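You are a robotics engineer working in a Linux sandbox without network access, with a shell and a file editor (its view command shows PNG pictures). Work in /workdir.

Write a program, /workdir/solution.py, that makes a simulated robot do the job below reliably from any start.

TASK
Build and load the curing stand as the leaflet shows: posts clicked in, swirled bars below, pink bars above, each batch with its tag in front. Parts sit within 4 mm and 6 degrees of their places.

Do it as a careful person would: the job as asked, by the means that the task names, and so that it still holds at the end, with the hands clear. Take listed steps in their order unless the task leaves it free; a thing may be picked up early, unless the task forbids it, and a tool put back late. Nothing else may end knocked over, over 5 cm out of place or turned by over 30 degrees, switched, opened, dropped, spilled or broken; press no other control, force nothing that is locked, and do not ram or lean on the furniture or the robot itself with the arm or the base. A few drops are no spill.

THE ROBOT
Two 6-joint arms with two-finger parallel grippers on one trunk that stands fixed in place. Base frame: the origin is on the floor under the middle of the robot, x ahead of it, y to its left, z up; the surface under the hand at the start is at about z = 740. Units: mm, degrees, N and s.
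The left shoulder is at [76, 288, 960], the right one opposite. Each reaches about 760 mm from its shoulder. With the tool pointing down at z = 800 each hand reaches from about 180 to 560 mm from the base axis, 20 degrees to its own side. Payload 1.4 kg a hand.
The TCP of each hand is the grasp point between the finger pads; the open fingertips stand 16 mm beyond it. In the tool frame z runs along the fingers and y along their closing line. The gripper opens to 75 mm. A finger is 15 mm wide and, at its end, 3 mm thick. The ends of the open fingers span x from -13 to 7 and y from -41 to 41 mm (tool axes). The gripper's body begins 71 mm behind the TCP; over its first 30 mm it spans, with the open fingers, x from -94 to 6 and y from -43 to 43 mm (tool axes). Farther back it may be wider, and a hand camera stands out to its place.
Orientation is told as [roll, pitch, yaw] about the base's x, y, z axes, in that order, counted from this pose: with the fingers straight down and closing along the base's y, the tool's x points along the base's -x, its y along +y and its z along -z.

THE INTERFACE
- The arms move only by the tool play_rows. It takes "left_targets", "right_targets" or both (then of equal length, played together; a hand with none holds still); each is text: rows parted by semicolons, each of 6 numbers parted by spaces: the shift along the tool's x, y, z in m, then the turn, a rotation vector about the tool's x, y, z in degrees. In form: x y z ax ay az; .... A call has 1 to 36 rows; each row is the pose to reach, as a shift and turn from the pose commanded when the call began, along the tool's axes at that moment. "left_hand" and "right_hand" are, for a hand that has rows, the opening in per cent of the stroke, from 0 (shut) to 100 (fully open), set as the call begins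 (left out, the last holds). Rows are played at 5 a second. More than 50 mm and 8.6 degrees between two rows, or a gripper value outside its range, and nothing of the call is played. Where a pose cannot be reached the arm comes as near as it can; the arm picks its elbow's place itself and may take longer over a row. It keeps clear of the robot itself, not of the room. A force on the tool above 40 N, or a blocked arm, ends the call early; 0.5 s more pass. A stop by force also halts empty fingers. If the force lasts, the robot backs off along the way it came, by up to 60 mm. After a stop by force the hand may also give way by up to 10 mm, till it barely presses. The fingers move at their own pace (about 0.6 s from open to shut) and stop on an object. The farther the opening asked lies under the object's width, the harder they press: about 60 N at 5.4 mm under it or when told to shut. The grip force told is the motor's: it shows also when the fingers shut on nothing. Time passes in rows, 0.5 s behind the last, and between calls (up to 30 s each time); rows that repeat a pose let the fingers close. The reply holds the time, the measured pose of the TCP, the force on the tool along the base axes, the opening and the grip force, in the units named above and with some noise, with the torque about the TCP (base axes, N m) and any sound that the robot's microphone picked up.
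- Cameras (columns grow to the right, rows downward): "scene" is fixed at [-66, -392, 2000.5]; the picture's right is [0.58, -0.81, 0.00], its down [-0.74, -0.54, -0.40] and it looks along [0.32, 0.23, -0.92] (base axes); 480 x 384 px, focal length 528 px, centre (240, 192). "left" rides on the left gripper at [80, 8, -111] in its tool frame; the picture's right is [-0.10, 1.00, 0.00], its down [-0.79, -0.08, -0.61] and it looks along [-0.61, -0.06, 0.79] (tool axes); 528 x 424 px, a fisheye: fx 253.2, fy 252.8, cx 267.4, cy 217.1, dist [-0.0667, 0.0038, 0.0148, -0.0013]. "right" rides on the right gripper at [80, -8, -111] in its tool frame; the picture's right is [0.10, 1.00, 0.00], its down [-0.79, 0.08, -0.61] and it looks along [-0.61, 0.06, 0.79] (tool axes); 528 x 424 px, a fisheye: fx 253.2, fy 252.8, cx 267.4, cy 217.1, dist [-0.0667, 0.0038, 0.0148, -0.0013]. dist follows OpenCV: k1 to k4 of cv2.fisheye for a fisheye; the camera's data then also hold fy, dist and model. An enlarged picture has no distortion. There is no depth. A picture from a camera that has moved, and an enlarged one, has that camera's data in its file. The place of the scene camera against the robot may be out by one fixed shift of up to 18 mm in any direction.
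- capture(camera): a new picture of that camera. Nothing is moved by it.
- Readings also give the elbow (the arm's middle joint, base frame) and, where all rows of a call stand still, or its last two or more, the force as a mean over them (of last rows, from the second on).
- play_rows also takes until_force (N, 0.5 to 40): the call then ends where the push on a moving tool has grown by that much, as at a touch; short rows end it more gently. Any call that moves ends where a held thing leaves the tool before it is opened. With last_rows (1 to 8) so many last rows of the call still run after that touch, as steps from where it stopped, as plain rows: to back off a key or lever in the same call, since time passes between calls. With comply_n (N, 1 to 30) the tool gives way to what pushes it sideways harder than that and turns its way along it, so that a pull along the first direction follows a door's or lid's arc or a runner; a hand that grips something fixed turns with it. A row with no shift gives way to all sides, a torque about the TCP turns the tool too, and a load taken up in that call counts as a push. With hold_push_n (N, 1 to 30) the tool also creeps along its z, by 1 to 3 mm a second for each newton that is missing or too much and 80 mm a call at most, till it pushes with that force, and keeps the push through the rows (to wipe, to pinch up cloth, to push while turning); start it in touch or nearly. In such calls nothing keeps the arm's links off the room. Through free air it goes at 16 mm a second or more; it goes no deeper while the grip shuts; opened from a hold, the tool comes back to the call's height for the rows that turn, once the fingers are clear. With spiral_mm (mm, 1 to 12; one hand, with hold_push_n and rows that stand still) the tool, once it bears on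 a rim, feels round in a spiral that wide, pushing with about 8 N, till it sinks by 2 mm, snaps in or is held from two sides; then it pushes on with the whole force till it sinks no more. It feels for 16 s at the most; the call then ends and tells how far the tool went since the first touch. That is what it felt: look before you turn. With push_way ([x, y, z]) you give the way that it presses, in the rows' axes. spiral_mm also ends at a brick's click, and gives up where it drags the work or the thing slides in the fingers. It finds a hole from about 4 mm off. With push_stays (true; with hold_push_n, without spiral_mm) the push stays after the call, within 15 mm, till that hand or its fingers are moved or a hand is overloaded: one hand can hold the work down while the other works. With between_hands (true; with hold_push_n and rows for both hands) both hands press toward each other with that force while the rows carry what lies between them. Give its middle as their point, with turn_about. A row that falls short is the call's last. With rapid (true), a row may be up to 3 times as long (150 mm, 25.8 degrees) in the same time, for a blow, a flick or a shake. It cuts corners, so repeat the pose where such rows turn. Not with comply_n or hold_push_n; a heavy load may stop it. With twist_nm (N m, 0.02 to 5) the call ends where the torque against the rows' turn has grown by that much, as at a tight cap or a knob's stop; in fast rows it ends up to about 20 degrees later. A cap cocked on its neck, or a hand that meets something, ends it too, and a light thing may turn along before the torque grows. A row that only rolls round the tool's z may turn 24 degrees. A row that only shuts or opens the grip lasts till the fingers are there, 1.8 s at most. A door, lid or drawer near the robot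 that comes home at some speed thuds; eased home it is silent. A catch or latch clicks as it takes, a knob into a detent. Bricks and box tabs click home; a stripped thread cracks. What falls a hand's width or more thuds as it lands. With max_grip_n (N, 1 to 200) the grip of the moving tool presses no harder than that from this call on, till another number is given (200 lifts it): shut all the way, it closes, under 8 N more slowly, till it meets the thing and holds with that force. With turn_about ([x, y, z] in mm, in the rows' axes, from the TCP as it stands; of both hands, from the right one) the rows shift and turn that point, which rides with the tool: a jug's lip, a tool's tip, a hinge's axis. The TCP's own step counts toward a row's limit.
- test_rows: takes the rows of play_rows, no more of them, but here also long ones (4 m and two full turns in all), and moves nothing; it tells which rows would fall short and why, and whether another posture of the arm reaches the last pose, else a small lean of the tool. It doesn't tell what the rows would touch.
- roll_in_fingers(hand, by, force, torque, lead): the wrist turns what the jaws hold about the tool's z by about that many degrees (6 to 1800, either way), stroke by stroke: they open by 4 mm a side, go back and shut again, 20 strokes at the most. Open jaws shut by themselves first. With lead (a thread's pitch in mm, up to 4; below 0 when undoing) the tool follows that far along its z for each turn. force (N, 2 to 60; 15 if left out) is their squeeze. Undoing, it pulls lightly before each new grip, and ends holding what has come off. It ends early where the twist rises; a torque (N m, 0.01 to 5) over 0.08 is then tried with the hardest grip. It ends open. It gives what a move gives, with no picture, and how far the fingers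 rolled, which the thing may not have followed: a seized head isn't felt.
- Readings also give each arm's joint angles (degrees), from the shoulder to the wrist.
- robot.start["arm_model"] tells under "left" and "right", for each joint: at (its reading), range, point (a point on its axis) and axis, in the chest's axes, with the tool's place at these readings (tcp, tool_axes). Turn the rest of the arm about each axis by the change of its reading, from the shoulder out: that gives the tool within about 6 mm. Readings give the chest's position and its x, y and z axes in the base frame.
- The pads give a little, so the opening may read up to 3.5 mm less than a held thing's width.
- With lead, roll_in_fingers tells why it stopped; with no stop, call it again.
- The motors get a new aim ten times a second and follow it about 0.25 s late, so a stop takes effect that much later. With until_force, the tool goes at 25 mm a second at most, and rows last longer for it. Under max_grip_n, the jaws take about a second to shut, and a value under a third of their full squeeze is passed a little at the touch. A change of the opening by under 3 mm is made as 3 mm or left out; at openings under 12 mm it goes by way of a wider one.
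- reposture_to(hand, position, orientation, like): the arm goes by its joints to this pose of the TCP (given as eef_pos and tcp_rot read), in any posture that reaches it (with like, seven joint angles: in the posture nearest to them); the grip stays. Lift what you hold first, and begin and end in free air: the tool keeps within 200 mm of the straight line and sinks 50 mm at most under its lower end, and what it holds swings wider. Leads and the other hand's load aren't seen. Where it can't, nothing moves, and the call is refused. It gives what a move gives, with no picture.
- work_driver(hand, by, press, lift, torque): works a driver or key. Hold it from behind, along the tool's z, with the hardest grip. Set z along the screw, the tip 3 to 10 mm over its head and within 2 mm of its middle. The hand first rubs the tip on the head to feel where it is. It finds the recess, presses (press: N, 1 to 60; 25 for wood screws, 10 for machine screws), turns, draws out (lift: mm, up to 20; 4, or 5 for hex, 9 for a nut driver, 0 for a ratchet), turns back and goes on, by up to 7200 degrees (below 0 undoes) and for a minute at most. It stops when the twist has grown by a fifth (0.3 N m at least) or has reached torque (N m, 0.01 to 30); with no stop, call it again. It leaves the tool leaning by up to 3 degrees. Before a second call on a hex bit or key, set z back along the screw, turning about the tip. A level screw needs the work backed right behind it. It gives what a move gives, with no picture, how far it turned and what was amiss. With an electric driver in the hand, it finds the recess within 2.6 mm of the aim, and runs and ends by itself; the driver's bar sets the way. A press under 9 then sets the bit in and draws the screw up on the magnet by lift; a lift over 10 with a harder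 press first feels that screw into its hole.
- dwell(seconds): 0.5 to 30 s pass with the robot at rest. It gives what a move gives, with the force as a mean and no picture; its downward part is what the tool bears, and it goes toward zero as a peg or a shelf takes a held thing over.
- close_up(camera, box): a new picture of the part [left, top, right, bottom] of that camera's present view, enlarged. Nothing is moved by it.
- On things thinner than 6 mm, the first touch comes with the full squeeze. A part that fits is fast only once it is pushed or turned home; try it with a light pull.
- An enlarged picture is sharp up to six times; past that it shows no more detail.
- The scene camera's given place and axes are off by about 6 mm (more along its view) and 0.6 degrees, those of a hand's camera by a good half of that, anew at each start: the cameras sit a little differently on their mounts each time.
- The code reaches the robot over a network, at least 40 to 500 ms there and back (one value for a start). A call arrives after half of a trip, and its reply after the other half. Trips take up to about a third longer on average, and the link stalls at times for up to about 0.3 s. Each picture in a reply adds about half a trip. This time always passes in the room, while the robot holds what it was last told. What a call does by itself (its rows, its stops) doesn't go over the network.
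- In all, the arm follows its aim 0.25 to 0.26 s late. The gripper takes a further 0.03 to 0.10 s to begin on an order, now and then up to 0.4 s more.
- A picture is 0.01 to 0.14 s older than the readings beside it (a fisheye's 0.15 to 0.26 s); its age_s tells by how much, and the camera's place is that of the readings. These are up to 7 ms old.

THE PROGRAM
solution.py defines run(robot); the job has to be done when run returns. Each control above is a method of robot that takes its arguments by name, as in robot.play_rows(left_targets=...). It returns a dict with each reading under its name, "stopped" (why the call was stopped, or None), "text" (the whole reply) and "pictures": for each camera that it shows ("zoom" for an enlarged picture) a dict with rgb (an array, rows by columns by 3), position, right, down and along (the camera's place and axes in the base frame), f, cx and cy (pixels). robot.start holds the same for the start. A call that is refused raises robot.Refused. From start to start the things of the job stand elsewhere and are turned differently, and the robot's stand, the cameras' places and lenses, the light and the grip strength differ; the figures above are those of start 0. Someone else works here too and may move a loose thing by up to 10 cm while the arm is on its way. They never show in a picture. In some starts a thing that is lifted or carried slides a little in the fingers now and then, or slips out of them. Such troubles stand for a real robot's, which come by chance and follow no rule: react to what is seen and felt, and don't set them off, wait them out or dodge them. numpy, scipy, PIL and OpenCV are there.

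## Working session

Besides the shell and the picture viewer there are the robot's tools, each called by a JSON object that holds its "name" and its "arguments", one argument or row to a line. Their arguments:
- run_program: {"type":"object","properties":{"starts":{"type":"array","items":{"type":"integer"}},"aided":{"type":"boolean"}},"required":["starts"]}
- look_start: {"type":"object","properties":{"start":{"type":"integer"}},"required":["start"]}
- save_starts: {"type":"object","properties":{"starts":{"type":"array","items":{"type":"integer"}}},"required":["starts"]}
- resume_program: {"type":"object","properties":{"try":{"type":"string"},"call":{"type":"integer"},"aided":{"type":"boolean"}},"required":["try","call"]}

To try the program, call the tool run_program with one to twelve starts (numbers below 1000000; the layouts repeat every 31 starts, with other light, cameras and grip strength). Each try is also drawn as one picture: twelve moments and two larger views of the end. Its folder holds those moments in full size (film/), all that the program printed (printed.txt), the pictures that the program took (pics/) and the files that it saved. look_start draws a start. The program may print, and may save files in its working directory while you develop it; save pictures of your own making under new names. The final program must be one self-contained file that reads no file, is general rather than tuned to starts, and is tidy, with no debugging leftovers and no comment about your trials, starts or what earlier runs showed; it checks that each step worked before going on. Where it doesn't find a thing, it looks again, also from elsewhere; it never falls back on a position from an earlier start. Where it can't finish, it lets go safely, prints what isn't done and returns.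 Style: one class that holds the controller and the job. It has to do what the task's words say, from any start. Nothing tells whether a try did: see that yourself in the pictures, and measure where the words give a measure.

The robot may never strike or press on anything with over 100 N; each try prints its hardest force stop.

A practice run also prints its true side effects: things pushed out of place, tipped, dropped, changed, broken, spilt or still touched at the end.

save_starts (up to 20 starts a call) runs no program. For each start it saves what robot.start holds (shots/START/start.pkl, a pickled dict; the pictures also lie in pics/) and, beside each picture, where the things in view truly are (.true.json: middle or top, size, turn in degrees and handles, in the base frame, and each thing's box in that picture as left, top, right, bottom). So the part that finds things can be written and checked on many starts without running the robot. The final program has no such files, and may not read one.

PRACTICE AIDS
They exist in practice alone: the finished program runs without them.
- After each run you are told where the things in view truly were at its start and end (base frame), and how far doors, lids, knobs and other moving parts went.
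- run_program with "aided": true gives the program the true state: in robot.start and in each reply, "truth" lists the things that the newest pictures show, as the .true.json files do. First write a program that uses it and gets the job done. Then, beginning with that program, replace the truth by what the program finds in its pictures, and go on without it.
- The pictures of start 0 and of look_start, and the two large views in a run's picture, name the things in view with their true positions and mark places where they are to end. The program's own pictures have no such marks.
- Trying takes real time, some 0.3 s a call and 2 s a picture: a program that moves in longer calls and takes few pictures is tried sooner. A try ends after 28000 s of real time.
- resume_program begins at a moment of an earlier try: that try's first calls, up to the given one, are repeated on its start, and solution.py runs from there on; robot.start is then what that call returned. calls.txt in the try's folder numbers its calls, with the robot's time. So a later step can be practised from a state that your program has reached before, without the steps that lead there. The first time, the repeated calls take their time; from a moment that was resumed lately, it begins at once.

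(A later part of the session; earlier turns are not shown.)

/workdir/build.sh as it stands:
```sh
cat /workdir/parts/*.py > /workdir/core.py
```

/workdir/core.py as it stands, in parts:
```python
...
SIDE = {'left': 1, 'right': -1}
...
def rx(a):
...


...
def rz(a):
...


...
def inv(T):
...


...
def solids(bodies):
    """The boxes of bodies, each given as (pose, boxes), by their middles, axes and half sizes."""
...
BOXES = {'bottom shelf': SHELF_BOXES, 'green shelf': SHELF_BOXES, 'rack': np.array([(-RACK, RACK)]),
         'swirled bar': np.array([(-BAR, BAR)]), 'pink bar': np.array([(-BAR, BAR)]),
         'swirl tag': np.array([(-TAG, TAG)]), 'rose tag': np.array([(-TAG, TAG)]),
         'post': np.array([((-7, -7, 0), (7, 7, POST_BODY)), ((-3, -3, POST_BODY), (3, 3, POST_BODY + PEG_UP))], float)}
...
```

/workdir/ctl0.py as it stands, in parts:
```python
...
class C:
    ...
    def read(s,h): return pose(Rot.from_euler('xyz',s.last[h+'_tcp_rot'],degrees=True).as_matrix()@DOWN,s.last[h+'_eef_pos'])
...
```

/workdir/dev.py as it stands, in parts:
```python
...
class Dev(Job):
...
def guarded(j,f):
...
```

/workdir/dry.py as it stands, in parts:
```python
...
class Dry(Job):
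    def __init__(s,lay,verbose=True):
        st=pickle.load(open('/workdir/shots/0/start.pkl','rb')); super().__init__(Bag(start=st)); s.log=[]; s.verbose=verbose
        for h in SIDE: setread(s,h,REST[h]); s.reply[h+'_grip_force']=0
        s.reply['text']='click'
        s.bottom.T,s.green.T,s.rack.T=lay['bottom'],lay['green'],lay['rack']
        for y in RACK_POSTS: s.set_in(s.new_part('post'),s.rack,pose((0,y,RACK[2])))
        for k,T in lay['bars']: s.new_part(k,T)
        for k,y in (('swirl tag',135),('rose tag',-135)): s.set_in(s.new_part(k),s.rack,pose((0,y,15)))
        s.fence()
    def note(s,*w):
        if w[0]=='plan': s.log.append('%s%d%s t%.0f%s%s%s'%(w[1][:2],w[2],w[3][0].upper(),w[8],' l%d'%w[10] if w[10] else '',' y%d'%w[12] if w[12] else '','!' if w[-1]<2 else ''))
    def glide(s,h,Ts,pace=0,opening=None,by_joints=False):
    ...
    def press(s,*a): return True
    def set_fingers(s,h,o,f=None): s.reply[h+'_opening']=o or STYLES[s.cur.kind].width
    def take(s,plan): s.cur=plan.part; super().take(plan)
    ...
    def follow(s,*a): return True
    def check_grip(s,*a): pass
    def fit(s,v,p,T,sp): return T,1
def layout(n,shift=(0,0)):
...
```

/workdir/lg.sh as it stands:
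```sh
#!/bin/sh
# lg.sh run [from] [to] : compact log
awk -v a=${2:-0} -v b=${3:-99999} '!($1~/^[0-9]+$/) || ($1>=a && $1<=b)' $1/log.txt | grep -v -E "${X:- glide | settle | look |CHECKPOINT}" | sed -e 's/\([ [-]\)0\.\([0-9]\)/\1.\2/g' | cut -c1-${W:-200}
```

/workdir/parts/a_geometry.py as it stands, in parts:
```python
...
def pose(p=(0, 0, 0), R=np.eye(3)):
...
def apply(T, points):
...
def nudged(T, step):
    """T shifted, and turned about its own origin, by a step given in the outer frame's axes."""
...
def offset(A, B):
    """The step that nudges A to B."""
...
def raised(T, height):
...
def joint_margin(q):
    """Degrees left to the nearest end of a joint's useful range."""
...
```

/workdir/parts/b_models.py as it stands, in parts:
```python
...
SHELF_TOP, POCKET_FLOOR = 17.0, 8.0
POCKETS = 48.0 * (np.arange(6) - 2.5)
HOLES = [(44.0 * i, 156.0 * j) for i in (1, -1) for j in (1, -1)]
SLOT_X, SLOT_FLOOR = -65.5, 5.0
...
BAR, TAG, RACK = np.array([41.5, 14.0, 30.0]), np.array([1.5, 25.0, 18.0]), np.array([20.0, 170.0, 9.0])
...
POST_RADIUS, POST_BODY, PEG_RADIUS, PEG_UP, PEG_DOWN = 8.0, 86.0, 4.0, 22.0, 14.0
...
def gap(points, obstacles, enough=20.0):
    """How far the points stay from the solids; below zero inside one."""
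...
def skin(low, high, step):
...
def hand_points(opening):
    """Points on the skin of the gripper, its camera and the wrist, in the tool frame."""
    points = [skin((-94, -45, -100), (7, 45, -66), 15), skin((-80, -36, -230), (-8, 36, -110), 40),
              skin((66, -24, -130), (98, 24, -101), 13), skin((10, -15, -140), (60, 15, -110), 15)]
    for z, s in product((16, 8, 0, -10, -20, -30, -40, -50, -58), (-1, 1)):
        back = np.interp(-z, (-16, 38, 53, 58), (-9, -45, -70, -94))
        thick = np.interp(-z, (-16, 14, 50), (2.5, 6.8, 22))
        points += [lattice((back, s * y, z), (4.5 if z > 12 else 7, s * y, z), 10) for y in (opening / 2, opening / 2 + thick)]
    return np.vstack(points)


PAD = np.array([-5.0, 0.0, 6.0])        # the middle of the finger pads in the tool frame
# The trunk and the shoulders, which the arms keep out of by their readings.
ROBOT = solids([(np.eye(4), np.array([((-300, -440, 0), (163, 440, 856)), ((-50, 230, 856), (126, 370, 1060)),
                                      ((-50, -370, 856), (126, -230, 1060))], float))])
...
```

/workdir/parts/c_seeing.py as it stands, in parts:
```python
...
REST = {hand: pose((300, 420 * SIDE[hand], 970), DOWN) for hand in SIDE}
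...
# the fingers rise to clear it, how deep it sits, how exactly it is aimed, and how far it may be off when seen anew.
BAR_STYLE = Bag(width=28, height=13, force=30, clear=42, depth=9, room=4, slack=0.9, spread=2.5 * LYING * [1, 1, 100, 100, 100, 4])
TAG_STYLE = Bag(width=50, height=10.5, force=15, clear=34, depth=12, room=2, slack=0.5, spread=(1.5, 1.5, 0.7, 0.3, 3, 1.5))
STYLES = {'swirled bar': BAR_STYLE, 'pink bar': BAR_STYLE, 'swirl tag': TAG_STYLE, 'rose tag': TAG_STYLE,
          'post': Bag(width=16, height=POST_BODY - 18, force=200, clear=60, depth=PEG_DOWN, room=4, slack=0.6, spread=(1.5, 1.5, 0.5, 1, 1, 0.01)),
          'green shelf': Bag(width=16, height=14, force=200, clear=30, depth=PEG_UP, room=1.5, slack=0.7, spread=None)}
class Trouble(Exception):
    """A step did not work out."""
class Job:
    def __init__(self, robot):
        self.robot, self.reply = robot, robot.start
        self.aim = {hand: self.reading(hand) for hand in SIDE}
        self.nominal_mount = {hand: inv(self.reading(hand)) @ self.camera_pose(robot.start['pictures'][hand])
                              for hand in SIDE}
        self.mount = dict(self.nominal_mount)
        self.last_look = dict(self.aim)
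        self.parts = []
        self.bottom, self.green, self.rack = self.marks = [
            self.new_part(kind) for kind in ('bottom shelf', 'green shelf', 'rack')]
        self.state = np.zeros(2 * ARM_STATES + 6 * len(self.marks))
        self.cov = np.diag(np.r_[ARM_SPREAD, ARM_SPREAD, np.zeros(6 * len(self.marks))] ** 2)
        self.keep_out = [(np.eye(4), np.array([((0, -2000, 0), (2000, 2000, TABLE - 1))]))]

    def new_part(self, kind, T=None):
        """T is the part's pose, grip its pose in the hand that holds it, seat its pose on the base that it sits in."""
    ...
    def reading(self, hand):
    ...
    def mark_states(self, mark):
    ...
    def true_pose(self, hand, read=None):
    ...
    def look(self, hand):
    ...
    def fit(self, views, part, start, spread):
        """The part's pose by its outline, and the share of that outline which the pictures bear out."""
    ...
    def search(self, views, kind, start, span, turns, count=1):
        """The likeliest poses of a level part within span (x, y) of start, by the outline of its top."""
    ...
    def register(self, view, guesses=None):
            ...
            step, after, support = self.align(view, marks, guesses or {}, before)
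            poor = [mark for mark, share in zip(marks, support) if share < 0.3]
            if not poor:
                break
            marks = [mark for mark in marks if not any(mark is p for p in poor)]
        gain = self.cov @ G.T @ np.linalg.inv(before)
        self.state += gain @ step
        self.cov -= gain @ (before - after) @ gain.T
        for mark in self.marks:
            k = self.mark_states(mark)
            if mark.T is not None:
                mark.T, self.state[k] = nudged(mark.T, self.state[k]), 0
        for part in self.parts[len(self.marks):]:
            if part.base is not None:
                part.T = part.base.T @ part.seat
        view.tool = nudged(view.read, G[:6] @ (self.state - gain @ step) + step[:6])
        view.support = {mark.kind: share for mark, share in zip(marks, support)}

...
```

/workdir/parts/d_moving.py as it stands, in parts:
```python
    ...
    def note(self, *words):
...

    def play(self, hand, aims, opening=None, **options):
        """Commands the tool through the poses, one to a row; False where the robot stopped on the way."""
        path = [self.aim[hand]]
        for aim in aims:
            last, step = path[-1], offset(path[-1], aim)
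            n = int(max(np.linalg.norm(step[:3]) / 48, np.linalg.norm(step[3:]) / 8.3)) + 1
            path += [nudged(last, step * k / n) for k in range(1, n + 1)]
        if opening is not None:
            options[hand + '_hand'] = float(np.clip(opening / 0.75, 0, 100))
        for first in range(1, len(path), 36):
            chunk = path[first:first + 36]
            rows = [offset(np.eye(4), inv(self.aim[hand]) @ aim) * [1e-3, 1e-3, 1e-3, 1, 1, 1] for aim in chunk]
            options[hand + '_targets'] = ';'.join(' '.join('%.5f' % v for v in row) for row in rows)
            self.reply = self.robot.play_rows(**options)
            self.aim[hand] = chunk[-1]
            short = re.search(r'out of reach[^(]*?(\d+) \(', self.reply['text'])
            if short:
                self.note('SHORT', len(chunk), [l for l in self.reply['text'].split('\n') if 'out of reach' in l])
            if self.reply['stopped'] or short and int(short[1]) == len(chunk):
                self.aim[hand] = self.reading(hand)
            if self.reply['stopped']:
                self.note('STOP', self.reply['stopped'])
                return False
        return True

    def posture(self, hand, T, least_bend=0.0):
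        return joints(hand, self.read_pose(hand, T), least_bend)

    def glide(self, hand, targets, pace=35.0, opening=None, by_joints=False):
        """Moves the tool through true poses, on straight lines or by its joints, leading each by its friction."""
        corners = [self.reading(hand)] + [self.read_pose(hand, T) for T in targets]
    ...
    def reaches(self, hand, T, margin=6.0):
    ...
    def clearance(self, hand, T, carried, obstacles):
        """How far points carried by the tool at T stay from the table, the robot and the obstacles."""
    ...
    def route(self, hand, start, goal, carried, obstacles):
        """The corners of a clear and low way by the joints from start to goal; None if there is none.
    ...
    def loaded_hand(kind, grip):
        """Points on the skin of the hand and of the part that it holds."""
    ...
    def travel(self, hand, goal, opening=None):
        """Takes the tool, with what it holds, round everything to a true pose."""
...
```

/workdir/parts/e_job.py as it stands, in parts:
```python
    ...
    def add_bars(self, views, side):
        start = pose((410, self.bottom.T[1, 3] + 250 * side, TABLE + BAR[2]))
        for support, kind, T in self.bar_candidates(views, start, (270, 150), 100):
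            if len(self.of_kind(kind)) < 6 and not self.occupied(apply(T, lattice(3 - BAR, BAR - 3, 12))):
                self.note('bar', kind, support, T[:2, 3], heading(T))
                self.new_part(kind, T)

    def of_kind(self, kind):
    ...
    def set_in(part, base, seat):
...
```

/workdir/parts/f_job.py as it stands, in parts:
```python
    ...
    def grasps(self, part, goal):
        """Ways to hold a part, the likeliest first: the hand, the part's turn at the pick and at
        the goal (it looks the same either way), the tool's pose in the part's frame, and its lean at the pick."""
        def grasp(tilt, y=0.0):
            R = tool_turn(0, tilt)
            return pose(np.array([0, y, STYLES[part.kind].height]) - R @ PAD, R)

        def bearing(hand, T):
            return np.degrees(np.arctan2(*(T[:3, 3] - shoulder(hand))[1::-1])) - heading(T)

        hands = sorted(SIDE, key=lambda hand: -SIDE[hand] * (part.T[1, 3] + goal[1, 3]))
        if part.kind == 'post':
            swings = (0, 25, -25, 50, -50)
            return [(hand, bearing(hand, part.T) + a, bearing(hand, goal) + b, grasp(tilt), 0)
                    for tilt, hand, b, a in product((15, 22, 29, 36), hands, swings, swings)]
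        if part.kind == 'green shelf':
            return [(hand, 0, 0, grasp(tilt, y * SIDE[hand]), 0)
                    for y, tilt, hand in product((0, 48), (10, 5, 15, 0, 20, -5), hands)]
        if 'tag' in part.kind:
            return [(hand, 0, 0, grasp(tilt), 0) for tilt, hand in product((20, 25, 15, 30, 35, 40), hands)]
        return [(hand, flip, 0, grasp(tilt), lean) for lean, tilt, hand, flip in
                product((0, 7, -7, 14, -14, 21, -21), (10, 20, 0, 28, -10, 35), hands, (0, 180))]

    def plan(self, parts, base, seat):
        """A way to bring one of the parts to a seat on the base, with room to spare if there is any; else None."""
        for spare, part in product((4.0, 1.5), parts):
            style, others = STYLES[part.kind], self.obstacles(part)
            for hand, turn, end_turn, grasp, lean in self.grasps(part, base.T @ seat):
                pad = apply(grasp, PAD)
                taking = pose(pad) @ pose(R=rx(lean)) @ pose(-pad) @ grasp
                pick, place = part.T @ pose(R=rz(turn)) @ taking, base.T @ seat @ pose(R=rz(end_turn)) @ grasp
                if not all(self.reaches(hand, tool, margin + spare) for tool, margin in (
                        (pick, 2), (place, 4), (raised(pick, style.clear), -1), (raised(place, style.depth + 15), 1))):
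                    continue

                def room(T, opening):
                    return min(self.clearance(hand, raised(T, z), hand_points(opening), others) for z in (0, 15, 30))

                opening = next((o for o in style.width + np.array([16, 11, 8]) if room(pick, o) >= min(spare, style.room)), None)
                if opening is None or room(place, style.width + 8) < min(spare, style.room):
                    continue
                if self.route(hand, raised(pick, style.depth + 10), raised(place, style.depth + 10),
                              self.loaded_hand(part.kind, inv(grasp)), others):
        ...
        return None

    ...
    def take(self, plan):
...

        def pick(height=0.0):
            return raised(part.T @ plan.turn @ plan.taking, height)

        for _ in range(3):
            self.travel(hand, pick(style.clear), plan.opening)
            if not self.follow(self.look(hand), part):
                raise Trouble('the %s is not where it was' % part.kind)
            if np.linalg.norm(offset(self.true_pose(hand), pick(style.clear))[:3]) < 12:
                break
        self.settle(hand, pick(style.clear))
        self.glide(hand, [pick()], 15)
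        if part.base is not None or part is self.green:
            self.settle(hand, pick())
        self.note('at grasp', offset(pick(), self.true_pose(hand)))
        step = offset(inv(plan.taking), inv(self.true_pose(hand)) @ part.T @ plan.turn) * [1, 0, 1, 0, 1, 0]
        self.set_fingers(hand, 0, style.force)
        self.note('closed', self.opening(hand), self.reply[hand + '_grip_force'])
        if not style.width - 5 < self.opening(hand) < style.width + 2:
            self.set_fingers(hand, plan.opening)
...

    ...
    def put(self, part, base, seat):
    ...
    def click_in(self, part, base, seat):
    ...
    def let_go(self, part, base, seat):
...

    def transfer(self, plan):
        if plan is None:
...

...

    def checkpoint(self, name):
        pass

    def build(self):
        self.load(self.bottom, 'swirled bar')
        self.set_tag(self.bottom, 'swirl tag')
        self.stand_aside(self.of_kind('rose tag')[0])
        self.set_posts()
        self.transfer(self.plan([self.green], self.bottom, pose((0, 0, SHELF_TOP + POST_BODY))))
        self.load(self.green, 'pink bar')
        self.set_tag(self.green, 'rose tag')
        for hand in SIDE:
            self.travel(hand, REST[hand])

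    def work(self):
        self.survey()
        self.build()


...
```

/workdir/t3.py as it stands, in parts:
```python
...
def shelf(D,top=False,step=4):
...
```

```bash
cd /workdir
python3 - <<'E'
p='/workdir/parts/b_models.py'; s=open(p).read()
s=s.replace("(163, 440, 856)","(165, 440, 857)").replace("(2.5, 6.8, 22))","(2.5, 6.8, 24.5))")
open(p,'w').write(s)

p='/workdir/parts/d_moving.py'; s=open(p).read()
a=s.index("    def play("); b=s.index("    def posture(")
s=s[:a]+'''    def play(self, hand, aims, opening=None, **options):
        """Commands the tool through the poses, one to a row; False where the robot stopped on the way."""
        skin_points = hand_points(round(max(self.opening(hand), opening or 0)))
        if opening is not None:
            options[hand + '_hand'] = float(np.clip(opening / 0.75, 0, 100))
        aims = list(aims)
        while aims:
            path = [self.aim[hand]]
            while aims and len(path) <= 36:
                step = offset(path[-1], aims[0])
                share = 1 / (int(max(np.linalg.norm(step[:3]) / 44, np.linalg.norm(step[3:]) / 8.3)) + 1)
                aim = aims.pop(0) if share == 1 else nudged(path[-1], share * step)
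                intrusion = np.clip(1 - gap(apply(aim, skin_points), ROBOT), 0, 5)
                path.append(pose((intrusion, 0, 0)) @ aim)
            rows = [offset(np.eye(4), inv(path[0]) @ aim) * [1e-3, 1e-3, 1e-3, 1, 1, 1] for aim in path[1:]]
            options[hand + '_targets'] = ';'.join(' '.join('%.5f' % v for v in row) for row in rows)
            self.reply = self.robot.play_rows(**options)
            short = re.search(r'out of reach.*?row (\\d+)', self.reply['text'])
            self.aim[hand] = self.reading(hand) if short or self.reply['stopped'] else path[-1]
            if self.reply['stopped']:
                self.note('STOP', self.reply['stopped'])
                return False
            if short:
                self.note('SHORT', len(path) - 1, [l[55:] for l in self.reply['text'].split('\\n') if 'out of reach' in l])
                aims = path[int(short[1]) + 2:] + aims
                self.shortfalls += 1
        return True

'''+s[b:]
s=s.replace("                self.shortfalls += 1\n","")
s=s.replace("        while aims:\n            path = [self.aim[hand]]","        for _ in range(len(aims) // 12 + 6):\n            path = [self.aim[hand]]")
s=s.replace("                aims = path[int(short[1]) + 2:] + aims\n        return True","                aims = path[int(short[1]) + 2:] + aims\n            if not aims:\n                break\n        return True")
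open(p,'w').write(s)

p='/workdir/parts/c_seeing.py'; s=open(p).read()
s=s.replace("        self.parts = []\n","        self.parts, self.table = [], Bag(T=np.eye(4))\n")
s=s.replace('''        for mark in self.marks:
            k = self.mark_states(mark)
            if mark.T is not None:
                mark.T, self.state[k] = nudged(mark.T, self.state[k]), 0
''','''        for mark in self.marks:
            k = self.mark_states(mark)
            if mark is self.bottom and mark.T is not None:
                self.table.T = nudged(mark.T, self.state[k] * [1, 1, 0, 0, 0, 1]) @ inv(mark.T) @ self.table.T
            if mark.T is not None:
                mark.T, self.state[k] = nudged(mark.T, self.state[k]), 0
''')
open(p,'w').write(s)
p='/workdir/parts/e_job.py'; s=open(p).read()
s=s.replace("                self.new_part(kind, T)","                self.set_in(self.new_part(kind), self.table, inv(self.table.T) @ T)")
open(p,'w').write(s)

p='/workdir/parts/f_job.py'; s=open(p).read()
a=s.index("    def plan("); b=s.index("    def check_grip(")
s=s[:a]+'''    def feasible(self, plan, spare):
        """Whether the arm can carry out a plan with that much to spare; sets how wide the fingers open for it."""
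        hand, style = plan.hand, STYLES[plan.part.kind]
        pick, place = plan.part.T @ plan.taking, plan.base.T @ plan.seat @ plan.grasp
        if not all(self.reaches(hand, tool, margin + spare) for tool, margin in (
                (pick, 2), (place, 4), (raised(pick, style.clear), -1), (raised(place, style.depth + 15), 1))):
            return False
        others = self.obstacles(plan.part)

        def fits(T, opening):
            return all(self.clearance(hand, raised(T, z), hand_points(opening), others) >= min(spare, style.room)
                       for z in (0, 15, 30))

        plan.opening = next((o for o in style.width + np.array([16, 11, 8]) if fits(pick, o)), None)
        return bool(plan.opening and fits(place, style.width + 8) and self.route(
            hand, raised(pick, style.depth + 10), raised(place, style.depth + 10),
            self.loaded_hand(plan.part.kind, inv(plan.grasp)), others))

    def plan(self, parts, base, seat):
        """A way to bring one of the parts to a seat on the base, with room to spare if there is any; else None."""
        for spare, part in product((5.0, 2.5, 1.0), parts):
            for hand, turn, end_turn, grasp, lean in self.grasps(part, base.T @ seat):
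                pad = apply(grasp, PAD)
                plan = Bag(hand=hand, part=part, base=base, seat=seat @ pose(R=rz(end_turn)), turn=pose(R=rz(turn)), grasp=grasp,
                           taking=pose(R=rz(turn)) @ pose(pad, rx(lean)) @ pose(-pad) @ grasp, spare=spare)
                if self.feasible(plan, spare):
                    self.note('plan', part.kind, part.number, hand, 'turn', turn, end_turn, 'tilt', np.degrees(np.arcsin(grasp[0, 2])), 'lean', lean, 'y', grasp[1, 3], 'open', plan.opening, 'spare', spare)
                    return plan
        return None

    # ------------------------------------------------------------ taking and setting parts

    def follow(self, view, part):
        """Refits a part that stands where it was last seen; False if it is not there."""
        if part.number < len(self.marks):
            return view.support.get(part.kind, 0) > 0.7
        T, support = self.fit([view], part, part.T, STYLES[part.kind].spread)
        self.note('follow', part.kind, part.number, offset(part.T, T), support)
        if support > 0.62:
            self.set_in(part, part.base, inv(part.base.T) @ T)
        return support > 0.62

    def approach(self, plan):
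        """Looks at the part from just above it; False if the plan no longer suits what is seen."""
        hand, part, style = plan.hand, plan.part, STYLES[plan.part.kind]
        self.travel(hand, raised(part.T @ plan.taking, style.clear), plan.opening)
        view, opening = self.look(hand), plan.opening
        if not self.follow(view, part):
            raise Trouble('the %s is not where it was' % part.kind)
        for other in self.parts:
            if other is not part and other.base is self.table and np.linalg.norm(offset(other.T, part.T)[:3]) < 90:
                self.follow(view, other)
        return (np.linalg.norm(offset(view.tool, raised(part.T @ plan.taking, style.clear))[:3]) < 12
                and self.feasible(plan, 0.6 * plan.spare) and plan.opening >= opening)

'''+s[b:]
s=s.replace('''            return raised(part.T @ plan.turn @ plan.taking, height)

        for _ in range(3):
            self.travel(hand, pick(style.clear), plan.opening)
            if not self.follow(self.look(hand), part):
                raise Trouble('the %s is not where it was' % part.kind)
            if np.linalg.norm(offset(self.true_pose(hand), pick(style.clear))[:3]) < 12:
                break
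''','''            return raised(part.T @ plan.taking, height)

''')
s=s.replace("if part.base is not None or part is self.green:","if part.base is not self.table:")
s=s.replace("offset(inv(plan.taking), inv(self.true_pose(hand)) @ part.T @ plan.turn)","offset(inv(plan.taking) @ plan.turn, inv(self.true_pose(hand)) @ part.T @ plan.turn)")
a=s.index("    def transfer("); b=s.index("    def checkpoint(")
s=s[:a]+'''    def transfer(self, planner):
        """Carries out what the planner proposes, asking it anew where a close look shows things otherwise."""
        for k in range(5):
            plan = planner()
            if plan is None:
                raise Trouble('no arm reaches')
            if k == 0:
                self.checkpoint(plan.part.kind.replace(' ', '_'))
            if self.approach(plan):
                break
        self.take(plan)
        self.put(plan.part, plan.base, plan.seat)
        if plan.part.kind == 'post':
            self.click_in(plan.part, plan.base, plan.seat)
        self.let_go(plan.part, plan.base, plan.seat)

    # ------------------------------------------------------------ the leaflet's steps

    def next_bar(self, shelf, kind):
        """Fills the pockets from the far end; a pocket beyond the first arm's reach is served by way of a nearer one."""
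        seats, bars = [pose((0, y, POCKET_FLOOR + BAR[2])) for y in POCKETS], self.of_kind(kind)
        loose = sorted((bar for bar in bars if bar.base is not shelf), key=lambda bar: bar.T[0, 3])
        filled = {np.abs(POCKETS - bar.seat[1, 3]).argmin(): bar for bar in bars if bar.base is shelf}
        side = np.sign(np.mean([bar.T[1, 3] for bar in loose]) - shelf.T[1, 3])
        empty = sorted((k for k in range(6) if k not in filled), key=lambda k: side * k)
        passing = [bar for k, bar in filled.items() if side * k > side * empty[0]]
        plan = self.plan(passing + loose[:1], shelf, seats[empty[0]])
        for choice, k in product((loose[:1], loose[1:]), empty):
            plan = plan or self.plan(choice, shelf, seats[k])
        return plan

    def next_post(self):
        posts = self.of_kind('post')
        x, y = HOLES[sum(post.base is self.bottom for post in posts)]
        loose = sorted((post for post in posts if post.base is not self.bottom), key=lambda post: -y * post.T[1, 3])
        return self.plan(loose, self.bottom, pose((x, y, SHELF_TOP)))

    def aside(self, tag):
        """A plan to stand a tag on the table, as far from everything as may be."""
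        obstacles, spots = self.obstacles(tag), []
        for x, y, yaw in product(range(-150, 60, 25), range(-400, -180, 8), (0, 90, -90)):
            T = self.bottom.T @ pose((x, y, TAG[2]), rz(yaw))
            spots.append((gap(apply(raised(T, 45), skin(-TAG, TAG * [1, 1, -1], 5)), obstacles, 45.0), T))
        spots.sort(key=lambda spot: -spot[0])
        return next(filter(None, (self.plan([tag], self.table, inv(self.table.T) @ T) for _, T in spots[:40])), None)

    def fill(self, kind, base, planner):
        while any(part.base is not base for part in self.of_kind(kind)):
            self.transfer(planner)

'''+s[b:]
a=s.index("    def build("); b=s.index("    def work(")
s=s[:a]+'''    def build(self):
        bottom, green, slot = self.bottom, self.green, pose((SLOT_X, 0, SLOT_FLOOR + TAG[2]))
        swirl_tag, rose_tag = self.of_kind('swirl tag'), self.of_kind('rose tag')
        self.fill('swirled bar', bottom, lambda: self.next_bar(bottom, 'swirled bar'))
        self.fill('swirl tag', bottom, lambda: self.plan(swirl_tag, bottom, slot))
        # The built stand bars the way to the rack, so the rose tag waits on the table for its turn.
        self.fill('rose tag', self.table, lambda: self.aside(rose_tag[0]))
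        self.fill('post', bottom, self.next_post)
        self.fill('green shelf', bottom, lambda: self.plan([green], bottom, pose((0, 0, SHELF_TOP + POST_BODY))))
        self.fill('pink bar', green, lambda: self.next_bar(green, 'pink bar'))
        self.fill('rose tag', green, lambda: self.plan(rose_tag, green, slot))
        for hand in SIDE:
            self.travel(hand, REST[hand])

'''+s[b:]
open(p,'w').write(s)
p='/workdir/dry.py'; s=open(p).read()
s=s.replace("s.new_part(k,T)","s.set_in(s.new_part(k),s.table,T)").replace("'!' if w[-1]<2 else ''","'!!' if w[-1]<2 else '!' if w[-1]<3 else ''")
s=s.replace("s.reply[h+'_opening']=o or STYLES[s.cur.kind].width","s.reply[h+'_opening']=o or STYLES[s.cur.kind].width")
open(p,'w').write(s)
E
cat > dry.sh <<'E'
export OMP_NUM_THREADS=1 OPENBLAS_NUM_THREADS=1; (timeout 500 python3 dry.py 0 1 2 3 4 > /tmp/d1.txt 2>&1 &  timeout 500 python3 dry.py 5 6 7 8 9 > /tmp/d2.txt 2>&1; wait); cat /tmp/d1.txt /tmp/d2.txt | sed 's/ | / /g; s/ t/t/g; s/ l/l/g'
E
sh dry.sh; sh build.sh; cat > solution.py <<'E'
import sys
sys.path.insert(0,'/workdir')
from dev import *
def run(robot):
    j=Dev(robot); guarded(j,j.work)
E
```

```text
0 FAIL no arm reaches (['fill', 'transfer']) 2s sw13Rt0l7 sw14Rt10 sw15Rt20 sw16Lt20 sw17Lt10 sw18Lt10
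1 FAIL no arm reaches (['fill', 'transfer']) 2s sw13Lt28 sw14Lt20 sw15Lt10 sw16Lt10 sw17Lt10 sw18Lt10
2 FAIL no arm reaches (['fill', 'transfer']) 2s sw13Rt28l14 sw14Lt20 sw15Lt10 sw16Lt10 sw17Lt10 sw18Lt10
3 FAIL no arm reaches (['fill', 'transfer']) 2s sw13Rt28 sw14Lt35 sw15Lt20 sw16Lt10 sw17Lt10 sw18Lt20
4 FAIL no arm reaches (['fill', 'transfer']) 2s sw13Lt10l14 sw14Lt10 sw15Lt10 sw16Lt10 sw17Lt10 sw18Lt10
5 FAIL no arm reaches (['fill', 'transfer']) 3s sw13Rt20l21! sw14Rt20 sw15Lt20 sw16Lt10 sw17Lt10 sw18Lt10
6 FAIL no arm reaches (['fill', 'transfer']) 1s sw13Lt35 sw14Lt10 sw15Lt10 sw16Lt10 sw17Lt10 sw18Lt10
7 FAIL no arm reaches (['fill', 'transfer']) 2s sw13Rt10l7 sw14Rt10 sw15Lt20 sw16Lt10 sw17Lt10 sw18Lt10
8 FAIL no arm reaches (['fill', 'transfer']) 2s sw13Lt20l7 sw14Lt10 sw15Lt10 sw16Lt10 sw17Lt10 sw18Lt10
9 FAIL no arm reaches (['fill', 'transfer']) 2s sw13Rt10 sw14Rt10 sw15Rt20 sw16Lt35 sw17Lt20 sw18Lt20l7
```

```bash
cd /workdir && cat > w1.py <<'E'
from dry import *
j=Dry(layout(0))
try: j.build()
except Trouble: pass
tag=j.of_kind('swirl tag')[0]; slot=pose((SLOT_X,0,23)); print(tag.T[:3,3],[ (p.kind,p.base is j.bottom) for p in j.parts][13:])
for hand,_,_,g,_ in j.grasps(tag,j.bottom.T@slot)[:6]:
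    pick,place=tag.T@g,j.bottom.T@slot@g; o=j.obstacles(tag)
    print(hand,joint_margin(j.posture(hand,pick)),joint_margin(j.posture(hand,place)),[[round(j.clearance(hand,raised(T,z),hand_points(58),o),1) for z in (0,15,30)] for T in (pick,place)],
      j.route(hand,raised(pick,22),raised(place,22),j.loaded_hand(tag.kind,inv(g)),o) is not None)
E
python3 w1.py; grep -n "self.fill\|def fill" -A0 parts/f_job.py
```

```text
[538.42  31.67 764.  ] [('swirled bar', True), ('swirled bar', True), ('swirled bar', True), ('swirled bar', True), ('swirled bar', True), ('swirled bar', True), ('swirl tag', False), ('rose tag', False)]
right -16.23921488820876 39.97049379563782 [[np.float64(-0.5), np.float64(3.3), np.float64(3.5)], [np.float64(3.9), np.float64(9.4), np.float64(12.3)]] True
left 21.00896194363363 35.97927382332746 [[np.float64(-0.5), np.float64(3.3), np.float64(3.5)], [np.float64(3.9), np.float64(9.4), np.float64(12.3)]] True
right -1.666701994723141 35.382538869878914 [[np.float64(-0.5), np.float64(3.1), np.float64(3.5)], [np.float64(3.4), np.float64(11.4), np.float64(13.2)]] True
left 32.74882782442122 41.834396255368105 [[np.float64(-0.5), np.float64(3.1), np.float64(3.5)], [np.float64(3.4), np.float64(11.4), np.float64(13.2)]] True
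right -16.23921488820876 44.75803827798936 [[np.float64(-0.5), np.float64(1.7), np.float64(3.5)], [np.float64(3.7), np.float64(7.5), np.float64(11.4)]] False
left 3.238584962931725 29.221543689771245 [[np.float64(-0.5), np.float64(1.7), np.float64(3.5)], [np.float64(3.7), np.float64(7.5), np.float64(11.4)]] True
208:    def fill(self, kind, base, planner):
--
218:        self.fill('swirled bar', bottom, lambda: self.next_bar(bottom, 'swirled bar'))
219:        self.fill('swirl tag', bottom, lambda: self.plan(swirl_tag, bottom, slot))
--
221:        self.fill('rose tag', self.table, lambda: self.aside(rose_tag[0]))
222:        self.fill('post', bottom, self.next_post)
223:        self.fill('green shelf', bottom, lambda: self.plan([green], bottom, pose((0, 0, SHELF_TOP + POST_BODY))))
224:        self.fill('pink bar', green, lambda: self.next_bar(green, 'pink bar'))
225:        self.fill('rose tag', green, lambda: self.plan(rose_tag, green, slot))
```

```bash
cd /workdir && python3 - <<'E'
p='/workdir/parts/f_job.py'; s=open(p).read()
s=s.replace("return [(hand, 0, 0, grasp(tilt), 0) for tilt, hand in product((20, 25, 15, 30, 35, 40), hands)]",
"return [(hand, 0, 0, grasp(tilt), lean) for lean, tilt, hand in product((0, 6, -6), (20, 25, 15, 30, 35, 40), hands)]")
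open(p,'w').write(s)
p='/workdir/parts/c_seeing.py'; s=open(p).read()
s=s.replace("depth=12, room=2,","depth=12, room=2.5,")
open(p,'w').write(s)
E
sh dry.sh; sh build.sh
```

```text
0 OK 7s sw13Rt0l7 sw14Rt10 sw15Rt20 sw16Lt20 sw17Lt10 sw18Lt10 sw19Lt15l-6!! ro20Rt15l6!! po6Rt22 po3Rt15 po5Rt15 po4Rt15 gr1Rt0 pi7Rt28l-7 pi8Rt10 pi9Rt10 pi10Rt10 pi11Rt10 pi12Rt10 ro20Rt20
1 FAIL no arm reaches (['fill', 'transfer']) 10s sw13Lt28 sw14Lt20 sw15Lt10 sw16Lt10 sw17Lt10 sw18Lt10 sw19Lt15l-6!!
2 OK 7s sw13Rt28l14 sw14Lt20 sw15Lt10 sw16Lt10 sw17Lt10 sw18Lt10 sw19Lt15l-6!! ro20Rt15l6!! po6Lt22 po3Rt15 po5Rt22 po4Rt22 gr1Rt0 y-48 pi7Lt35l-14 pi8Rt20 pi9Rt10 pi10Rt10 pi11Rt10 pi12Rt10 ro20Rt20
3 FAIL no arm reaches (['fill', 'transfer']) 2s sw13Rt28 sw14Lt35 sw15Lt20 sw16Lt10 sw17Lt10 sw18Lt20
4 OK 7s sw13Lt10l14 sw14Lt10 sw15Lt10 sw16Lt10 sw17Lt10 sw18Lt10 sw19Lt15l-6!! ro20Rt15l6!! po6Lt15 po3Rt29 po5Lt15 po4Lt22 gr1Lt0 pi7Lt10l-7 pi8Lt28 pi9Lt20 pi10Rt20 pi11Rt10 pi12Rt10 ro20Rt20
5 OK 7s sw13Rt20l21! sw14Rt20 sw15Lt20 sw16Lt10 sw17Lt10 sw18Lt10 sw19Lt15l-6!! ro20Rt15l6!! po6Rt22 po3Rt15 po5Rt22 po4Rt15 gr1Rt0 pi7Rt20l-14 pi8Rt10 pi9Rt10 pi10Rt10 pi11Rt10 pi12Rt10l7 ro20Rt20
6 OK 10s sw13Lt35 sw14Lt10 sw15Lt10 sw16Lt10 sw17Lt10 sw18Lt10 sw19Lt15l-6!! ro20Rt15l6!! po6Lt22 po3Rt29 po5Lt22 po4Lt29 gr1Lt0 y48 pi7Rt28l21 pi7Lt10 pi8Lt10 pi9Lt20 pi10Rt28 pi11Rt20 pi12Rt10 ro20Rt20
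7 OK 7s sw13Rt10l7 sw14Rt10 sw15Lt20 sw16Lt10 sw17Lt10 sw18Lt10 sw19Lt15l-6!! ro20Rt15l6!! po6Lt29 po3Rt15 po5Rt22 po4Rt22 gr1Rt0 pi7Rt28l-7 pi8Rt10 pi9Rt10 pi10Rt10 pi11Rt10 pi12Rt10 ro20Rt20
8 OK 7s sw13Lt20l7 sw14Lt10 sw15Lt10 sw16Lt10 sw17Lt10 sw18Lt10 sw19Lt15l-6!! ro20Rt15l6!! po6Lt15 po3Rt29 po5Lt22 po4Lt22 gr1Lt0 pi7Lt28l-7 pi8Lt20 pi9Lt20l14 pi10Rt20 pi11Rt10 pi12Rt10 ro20Rt20
9 FAIL no arm reaches (['fill', 'transfer']) 2s sw13Rt10 sw14Rt10 sw15Rt20 sw16Lt35 sw17Lt20 sw18Lt20l7
```

{"name": "run_program", "arguments": {
  "starts": [0]
}}

```text
start 0: the program ran to its end; ended at 88 s after 33 calls; force stops 0; side effects: none; picture: runs/021_start0/film.png
truly, at the start (base frame, mm): bottom slatted shelf middle [408.0, -118.0, 748.0], turned -92.0 degrees; green-ended shelf middle [243.0, -127.0, 748.0], turned -93.0 degrees; swirled soap bar middle [209.0, 144.0, 770.0], turned -111.0 degrees; swirled soap bar middle [273.0, 133.0, 770.0], turned -90.0 degrees; swirled soap bar middle [337.0, 144.0, 770.0], turned -81.0 degrees; swirled soap bar middle [403.0, 133.0, 770.0], turned -92.0 degrees; swirled soap bar middle [458.0, 150.0, 770.0], turned -94.0 degrees; swirled soap bar middle [528.0, 144.0, 770.0], turned -86.0 degrees; batch tag middle [538.0, 32.0, 764.0], turned -94.0 degrees; rose clay soap bar middle [210.0, -376.0, 770.0], turned -106.0 degrees; rose clay soap bar middle [267.0, -377.0, 770.0], turned -90.0 degrees; rose clay soap bar middle [330.0, -396.0, 770.0], turned -94.0 degrees; rose clay soap bar middle [389.0, -393.0, 770.0], turned -95.0 degrees; rose clay soap bar middle [450.0, -371.0, 770.0], turned -70.0 degrees; rose clay soap bar middle [523.0, -404.0, 770.0], turned -102.0 degrees; batch tag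 middle [520.0, -238.0, 764.0], turned -94.0 degrees
truly, at the end (base frame, mm): bottom slatted shelf middle [408.0, -118.0, 748.0], turned -92.0 degrees; green-ended shelf middle [243.0, -127.0, 748.0], turned -93.0 degrees; swirled soap bar middle [205.0, 152.0, 754.0], turned -114.0 degrees; swirled soap bar middle [273.0, 133.0, 770.0], turned -90.0 degrees; swirled soap bar middle [337.0, 144.0, 770.0], turned -81.0 degrees; swirled soap bar middle [403.0, 133.0, 770.0], turned -92.0 degrees; swirled soap bar middle [458.0, 150.0, 770.0], turned -94.0 degrees; swirled soap bar middle [528.0, 144.0, 770.0], turned -86.0 degrees; batch tag middle [538.0, 32.0, 764.0], turned -94.0 degrees; rose clay soap bar middle [210.0, -376.0, 770.0], turned -106.0 degrees; rose clay soap bar middle [267.0, -377.0, 770.0], turned -90.0 degrees; rose clay soap bar middle [330.0, -396.0, 770.0], turned -94.0 degrees; rose clay soap bar middle [389.0, -393.0, 770.0], turned -95.0 degrees; rose clay soap bar middle [450.0, -371.0, 770.0], turned -70.0 degrees; rose clay soap bar middle [523.0, -404.0, 770.0], turned -102.0 degrees; batch tag middle [520.0, -238.0, 764.0], turned -94.0 degrees
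 in work
    self.build()
    ~~~~~~~~~~^^
  File "/workdir/core.py", line 1223, in build
    self.fill('swirled bar', bottom, lambda: self.next_bar(bottom, 'swirled bar'))
    ~~~~~~~~~^^^^^^^^^^^^^^^^^^^^^^^^^^^^^^^^^^^^^^^^^^^^^^^^^^^^^^^^^^^^^^^^^^^^^
  File "/workdir/core.py", line 1215, in fill
    self.transfer(planner)
    ~~~~~~~~~~~~~^^^^^^^^^
  File "/workdir/core.py", line 1177, in transfer
    self.take(plan)
    ~~~~~~~~~^^^^^^
  File "/workdir/core.py", line 1111, in take
    raise Trouble('the fingers missed the %s' % part.kind)
core.Trouble: the fingers missed the swirled bar
```

```bash
cd /workdir; ./lg.sh runs/021_start0 24 | head -120
```

```text
26 70 follow swirled bar 7 [.03 1.60 -.21 .21 .11 .21] .95
26 70 follow swirled bar 8 [.70 1.24 .10 .16 .02 -.08] .93
26 70 plan swirled bar 7 right turn 0 0 tilt 10.00 lean 14 y .00 open 36 spare 5.00
28 74 follow swirled bar 7 [1.01 1.40 -.36 .08 .19 -.88] .94
28 74 follow swirled bar 8 [.78 .05 -.42 .16 .06 -.21] .91
30 81 at grasp [-1.38 -.08 33.7 .84 1.42 -.28]
31 84 closed .00 29.50
Traceback (most recent call last):
  File "/workdir/dev.py", line 58, in guarded
    try: f()
         ~^^
  File "/workdir/core.py", line 1236, in work
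    self.build()
    ~~~~~~~~~~^^
  File "/workdir/core.py", line 1223, in build
    self.fill('swirled bar', bottom, lambda: self.next_bar(bottom, 'swirled bar'))
    ~~~~~~~~~^^^^^^^^^^^^^^^^^^^^^^^^^^^^^^^^^^^^^^^^^^^^^^^^^^^^^^^^^^^^^^^^^^^^^
  File "/workdir/core.py", line 1215, in fill
    self.transfer(planner)
    ~~~~~~~~~~~~~^^^^^^^^^
  File "/workdir/core.py", line 1177, in transfer
    self.take(plan)
    ~~~~~~~~~^^^^^^
  File "/workdir/core.py", line 1111, in take
    raise Trouble('the fingers missed the %s' % part.kind)
core.Trouble: the fingers missed the swirled bar
```

```bash
cd /workdir && python3 - <<'E'
p='/workdir/parts/f_job.py'; s=open(p).read()
s=s.replace('''        others = self.obstacles(plan.part)

        def fits(T, opening):
            return all(self.clearance(hand, raised(T, z), hand_points(opening), others) >= min(spare, style.room)
                       for z in (0, 15, 30))

        plan.opening = next((o for o in style.width + np.array([16, 11, 8]) if fits(pick, o)), None)
        return bool(plan.opening and fits(place, style.width + 8) and self.route(''','''        others, itself = self.obstacles(plan.part), solids([(plan.part.T, BOXES[plan.part.kind])])

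        def fits(T, opening):
            return all(self.clearance(hand, raised(T, z), hand_points(opening), others) >= min(spare, style.room)
                       for z in (0, 15, 30))

        def straddles(opening):
            return all(gap(apply(raised(pick, z), hand_points(opening)), itself) >= min(2.2 + spare / 3, style.room)
                       for z in (0, 10, 20))

        plan.opening = next((o for o in style.width + np.array([16, 13, 10, 8, 20]) if straddles(o) and fits(pick, o)), None)
        return bool(plan.opening and fits(place, style.width + 8) and self.route(''')
s=s.replace('''        self.note('at grasp', offset(pick(), self.true_pose(hand)))
''','''        self.note('at grasp', offset(pick(), self.true_pose(hand)))
        if offset(pick(), self.true_pose(hand))[2] > 6:
            self.glide(hand, [pick(style.clear)], 15)
            raise Trouble('the fingers do not pass the %s' % part.kind)
''')
open(p,'w').write(s)
p='/workdir/parts/c_seeing.py'; s=open(p).read()
s=s.replace("height=10.5,","height=13,")
open(p,'w').write(s)
E
sh dry.sh; sh build.sh
```

```text
0 OK 7s sw13Rt0l7 sw14Rt10 sw15Rt20 sw16Lt20 sw17Lt10 sw18Lt10 sw19Lt20l-6 ro20Rt20l6 po6Rt22 po3Rt15 po5Rt15 po4Rt15 gr1Rt0 pi7Rt28l-7 pi8Rt10 pi9Rt10 pi10Rt10 pi11Rt10 pi12Rt10 ro20Rt20
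1 OK 6s sw13Lt28 sw14Lt20 sw15Lt10 sw16Lt10 sw17Lt10 sw18Lt10 sw19Lt20l-6 ro20Rt20l6 po6Lt29 po3Rt29 po5Lt29 po4Rt36 gr1Lt10 pi7Lt20 pi8Lt35l7 pi9Rt28 pi10Rt20 pi11Rt20 pi12Rt28 ro20Rt20
2 OK 7s sw13Rt28l14 sw14Lt20 sw15Lt10 sw16Lt10 sw17Lt10 sw18Lt10 sw19Lt20l-6 ro20Rt20l6 po6Lt22 po3Rt15 po5Rt22 po4Rt22 gr1Rt0 y-48 pi7Lt35l-14! pi8Rt20 pi9Rt10 pi10Rt10 pi11Rt10 pi12Rt10 ro20Rt20
3 OK 8s sw13Rt28 sw14Lt35 sw15Lt20 sw16Lt10 sw17Lt10 sw18Lt20 sw19Lt25l-6 ro20Rt20l6! po6Lt36 po3Rt29 po4Rt36 po5Rt36! gr1Rt15 pi7Lt35l14 pi7Lt35l14 pi7Lt35l14 pi7Lt35l14 pi7Lt35l14 pi8Rt28 pi9Rt20 pi10Rt20 pi11Rt10 pi12Rt10 ro20Rt20
4 OK 7s sw13Lt10l14!! sw14Lt10 sw15Lt10 sw16Lt10 sw17Lt10 sw18Lt10 sw19Lt20l-6 ro20Rt20l6 po6Lt15 po3Rt29 po5Lt15 po4Lt22 gr1Lt0 pi7Lt10l-7 pi8Lt28 pi9Lt20 pi10Rt20 pi11Rt10 pi12Rt10 ro20Rt20
5 OK 7s sw13Rt20l21! sw14Rt20 sw15Lt20 sw16Lt10 sw17Lt10 sw18Lt10 sw19Lt20l-6 ro20Rt20l6 po6Lt29 po3Rt15 po5Rt22 po4Rt15 gr1Rt0 pi7Rt28l-7! pi8Rt10 pi9Rt10 pi10Rt10 pi11Rt10 pi12Rt10l7 ro20Rt20
6 FAIL no arm reaches (['fill', 'transfer']) 29s sw13Lt35 sw14Lt10 sw15Lt10 sw16Lt10 sw17Lt10 sw18Lt10 sw19Lt20l-6 ro20Rt20l6 po6Lt22 po3Rt29 po5Lt22 po4Lt29 gr1Lt0 y48 pi8Lt10 pi9Lt20 pi10Lt20l21 pi11Rt28 pi12Rt20
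7 OK 7s sw13Rt28l7 sw14Rt10 sw15Lt20 sw16Lt10 sw17Lt10 sw18Lt10 sw19Lt40 ro20Rt20l6 po6Lt29 po3Rt15 po5Lt29 po4Rt22 gr1Rt0 pi7Rt28l-7 pi8Rt10 pi9Rt10 pi10Rt10 pi11Rt10 pi12Rt10 ro20Rt20
8 OK 7s sw13Lt20l-14 sw14Lt10 sw15Lt10 sw16Lt10 sw17Lt10 sw18Lt10 sw19Lt20l-6 ro20Rt20l6 po6Lt15 po3Rt29 po5Lt22 po4Lt22 gr1Lt0 pi7Lt28l-7 pi8Lt20 pi9Lt20l14 pi10Rt20 pi11Rt10 pi12Rt10 ro20Rt20
9 OK 8s sw13Rt10 sw14Rt10 sw15Rt20 sw16Lt35 sw17Lt20 sw18Lt20l7 sw19Lt40 ro20Rt20l6 po6Rt36 po3Rt22 po5Rt29 po4Rt29 gr1Rt10 pi7Rt20 pi8Rt20 pi9Rt10 pi10Rt10 pi11Rt10 pi12Rt10l14 pi12Rt10l14 pi12Rt10l14 pi12Rt10l14 pi12Rt10l14 ro20Rt20
```

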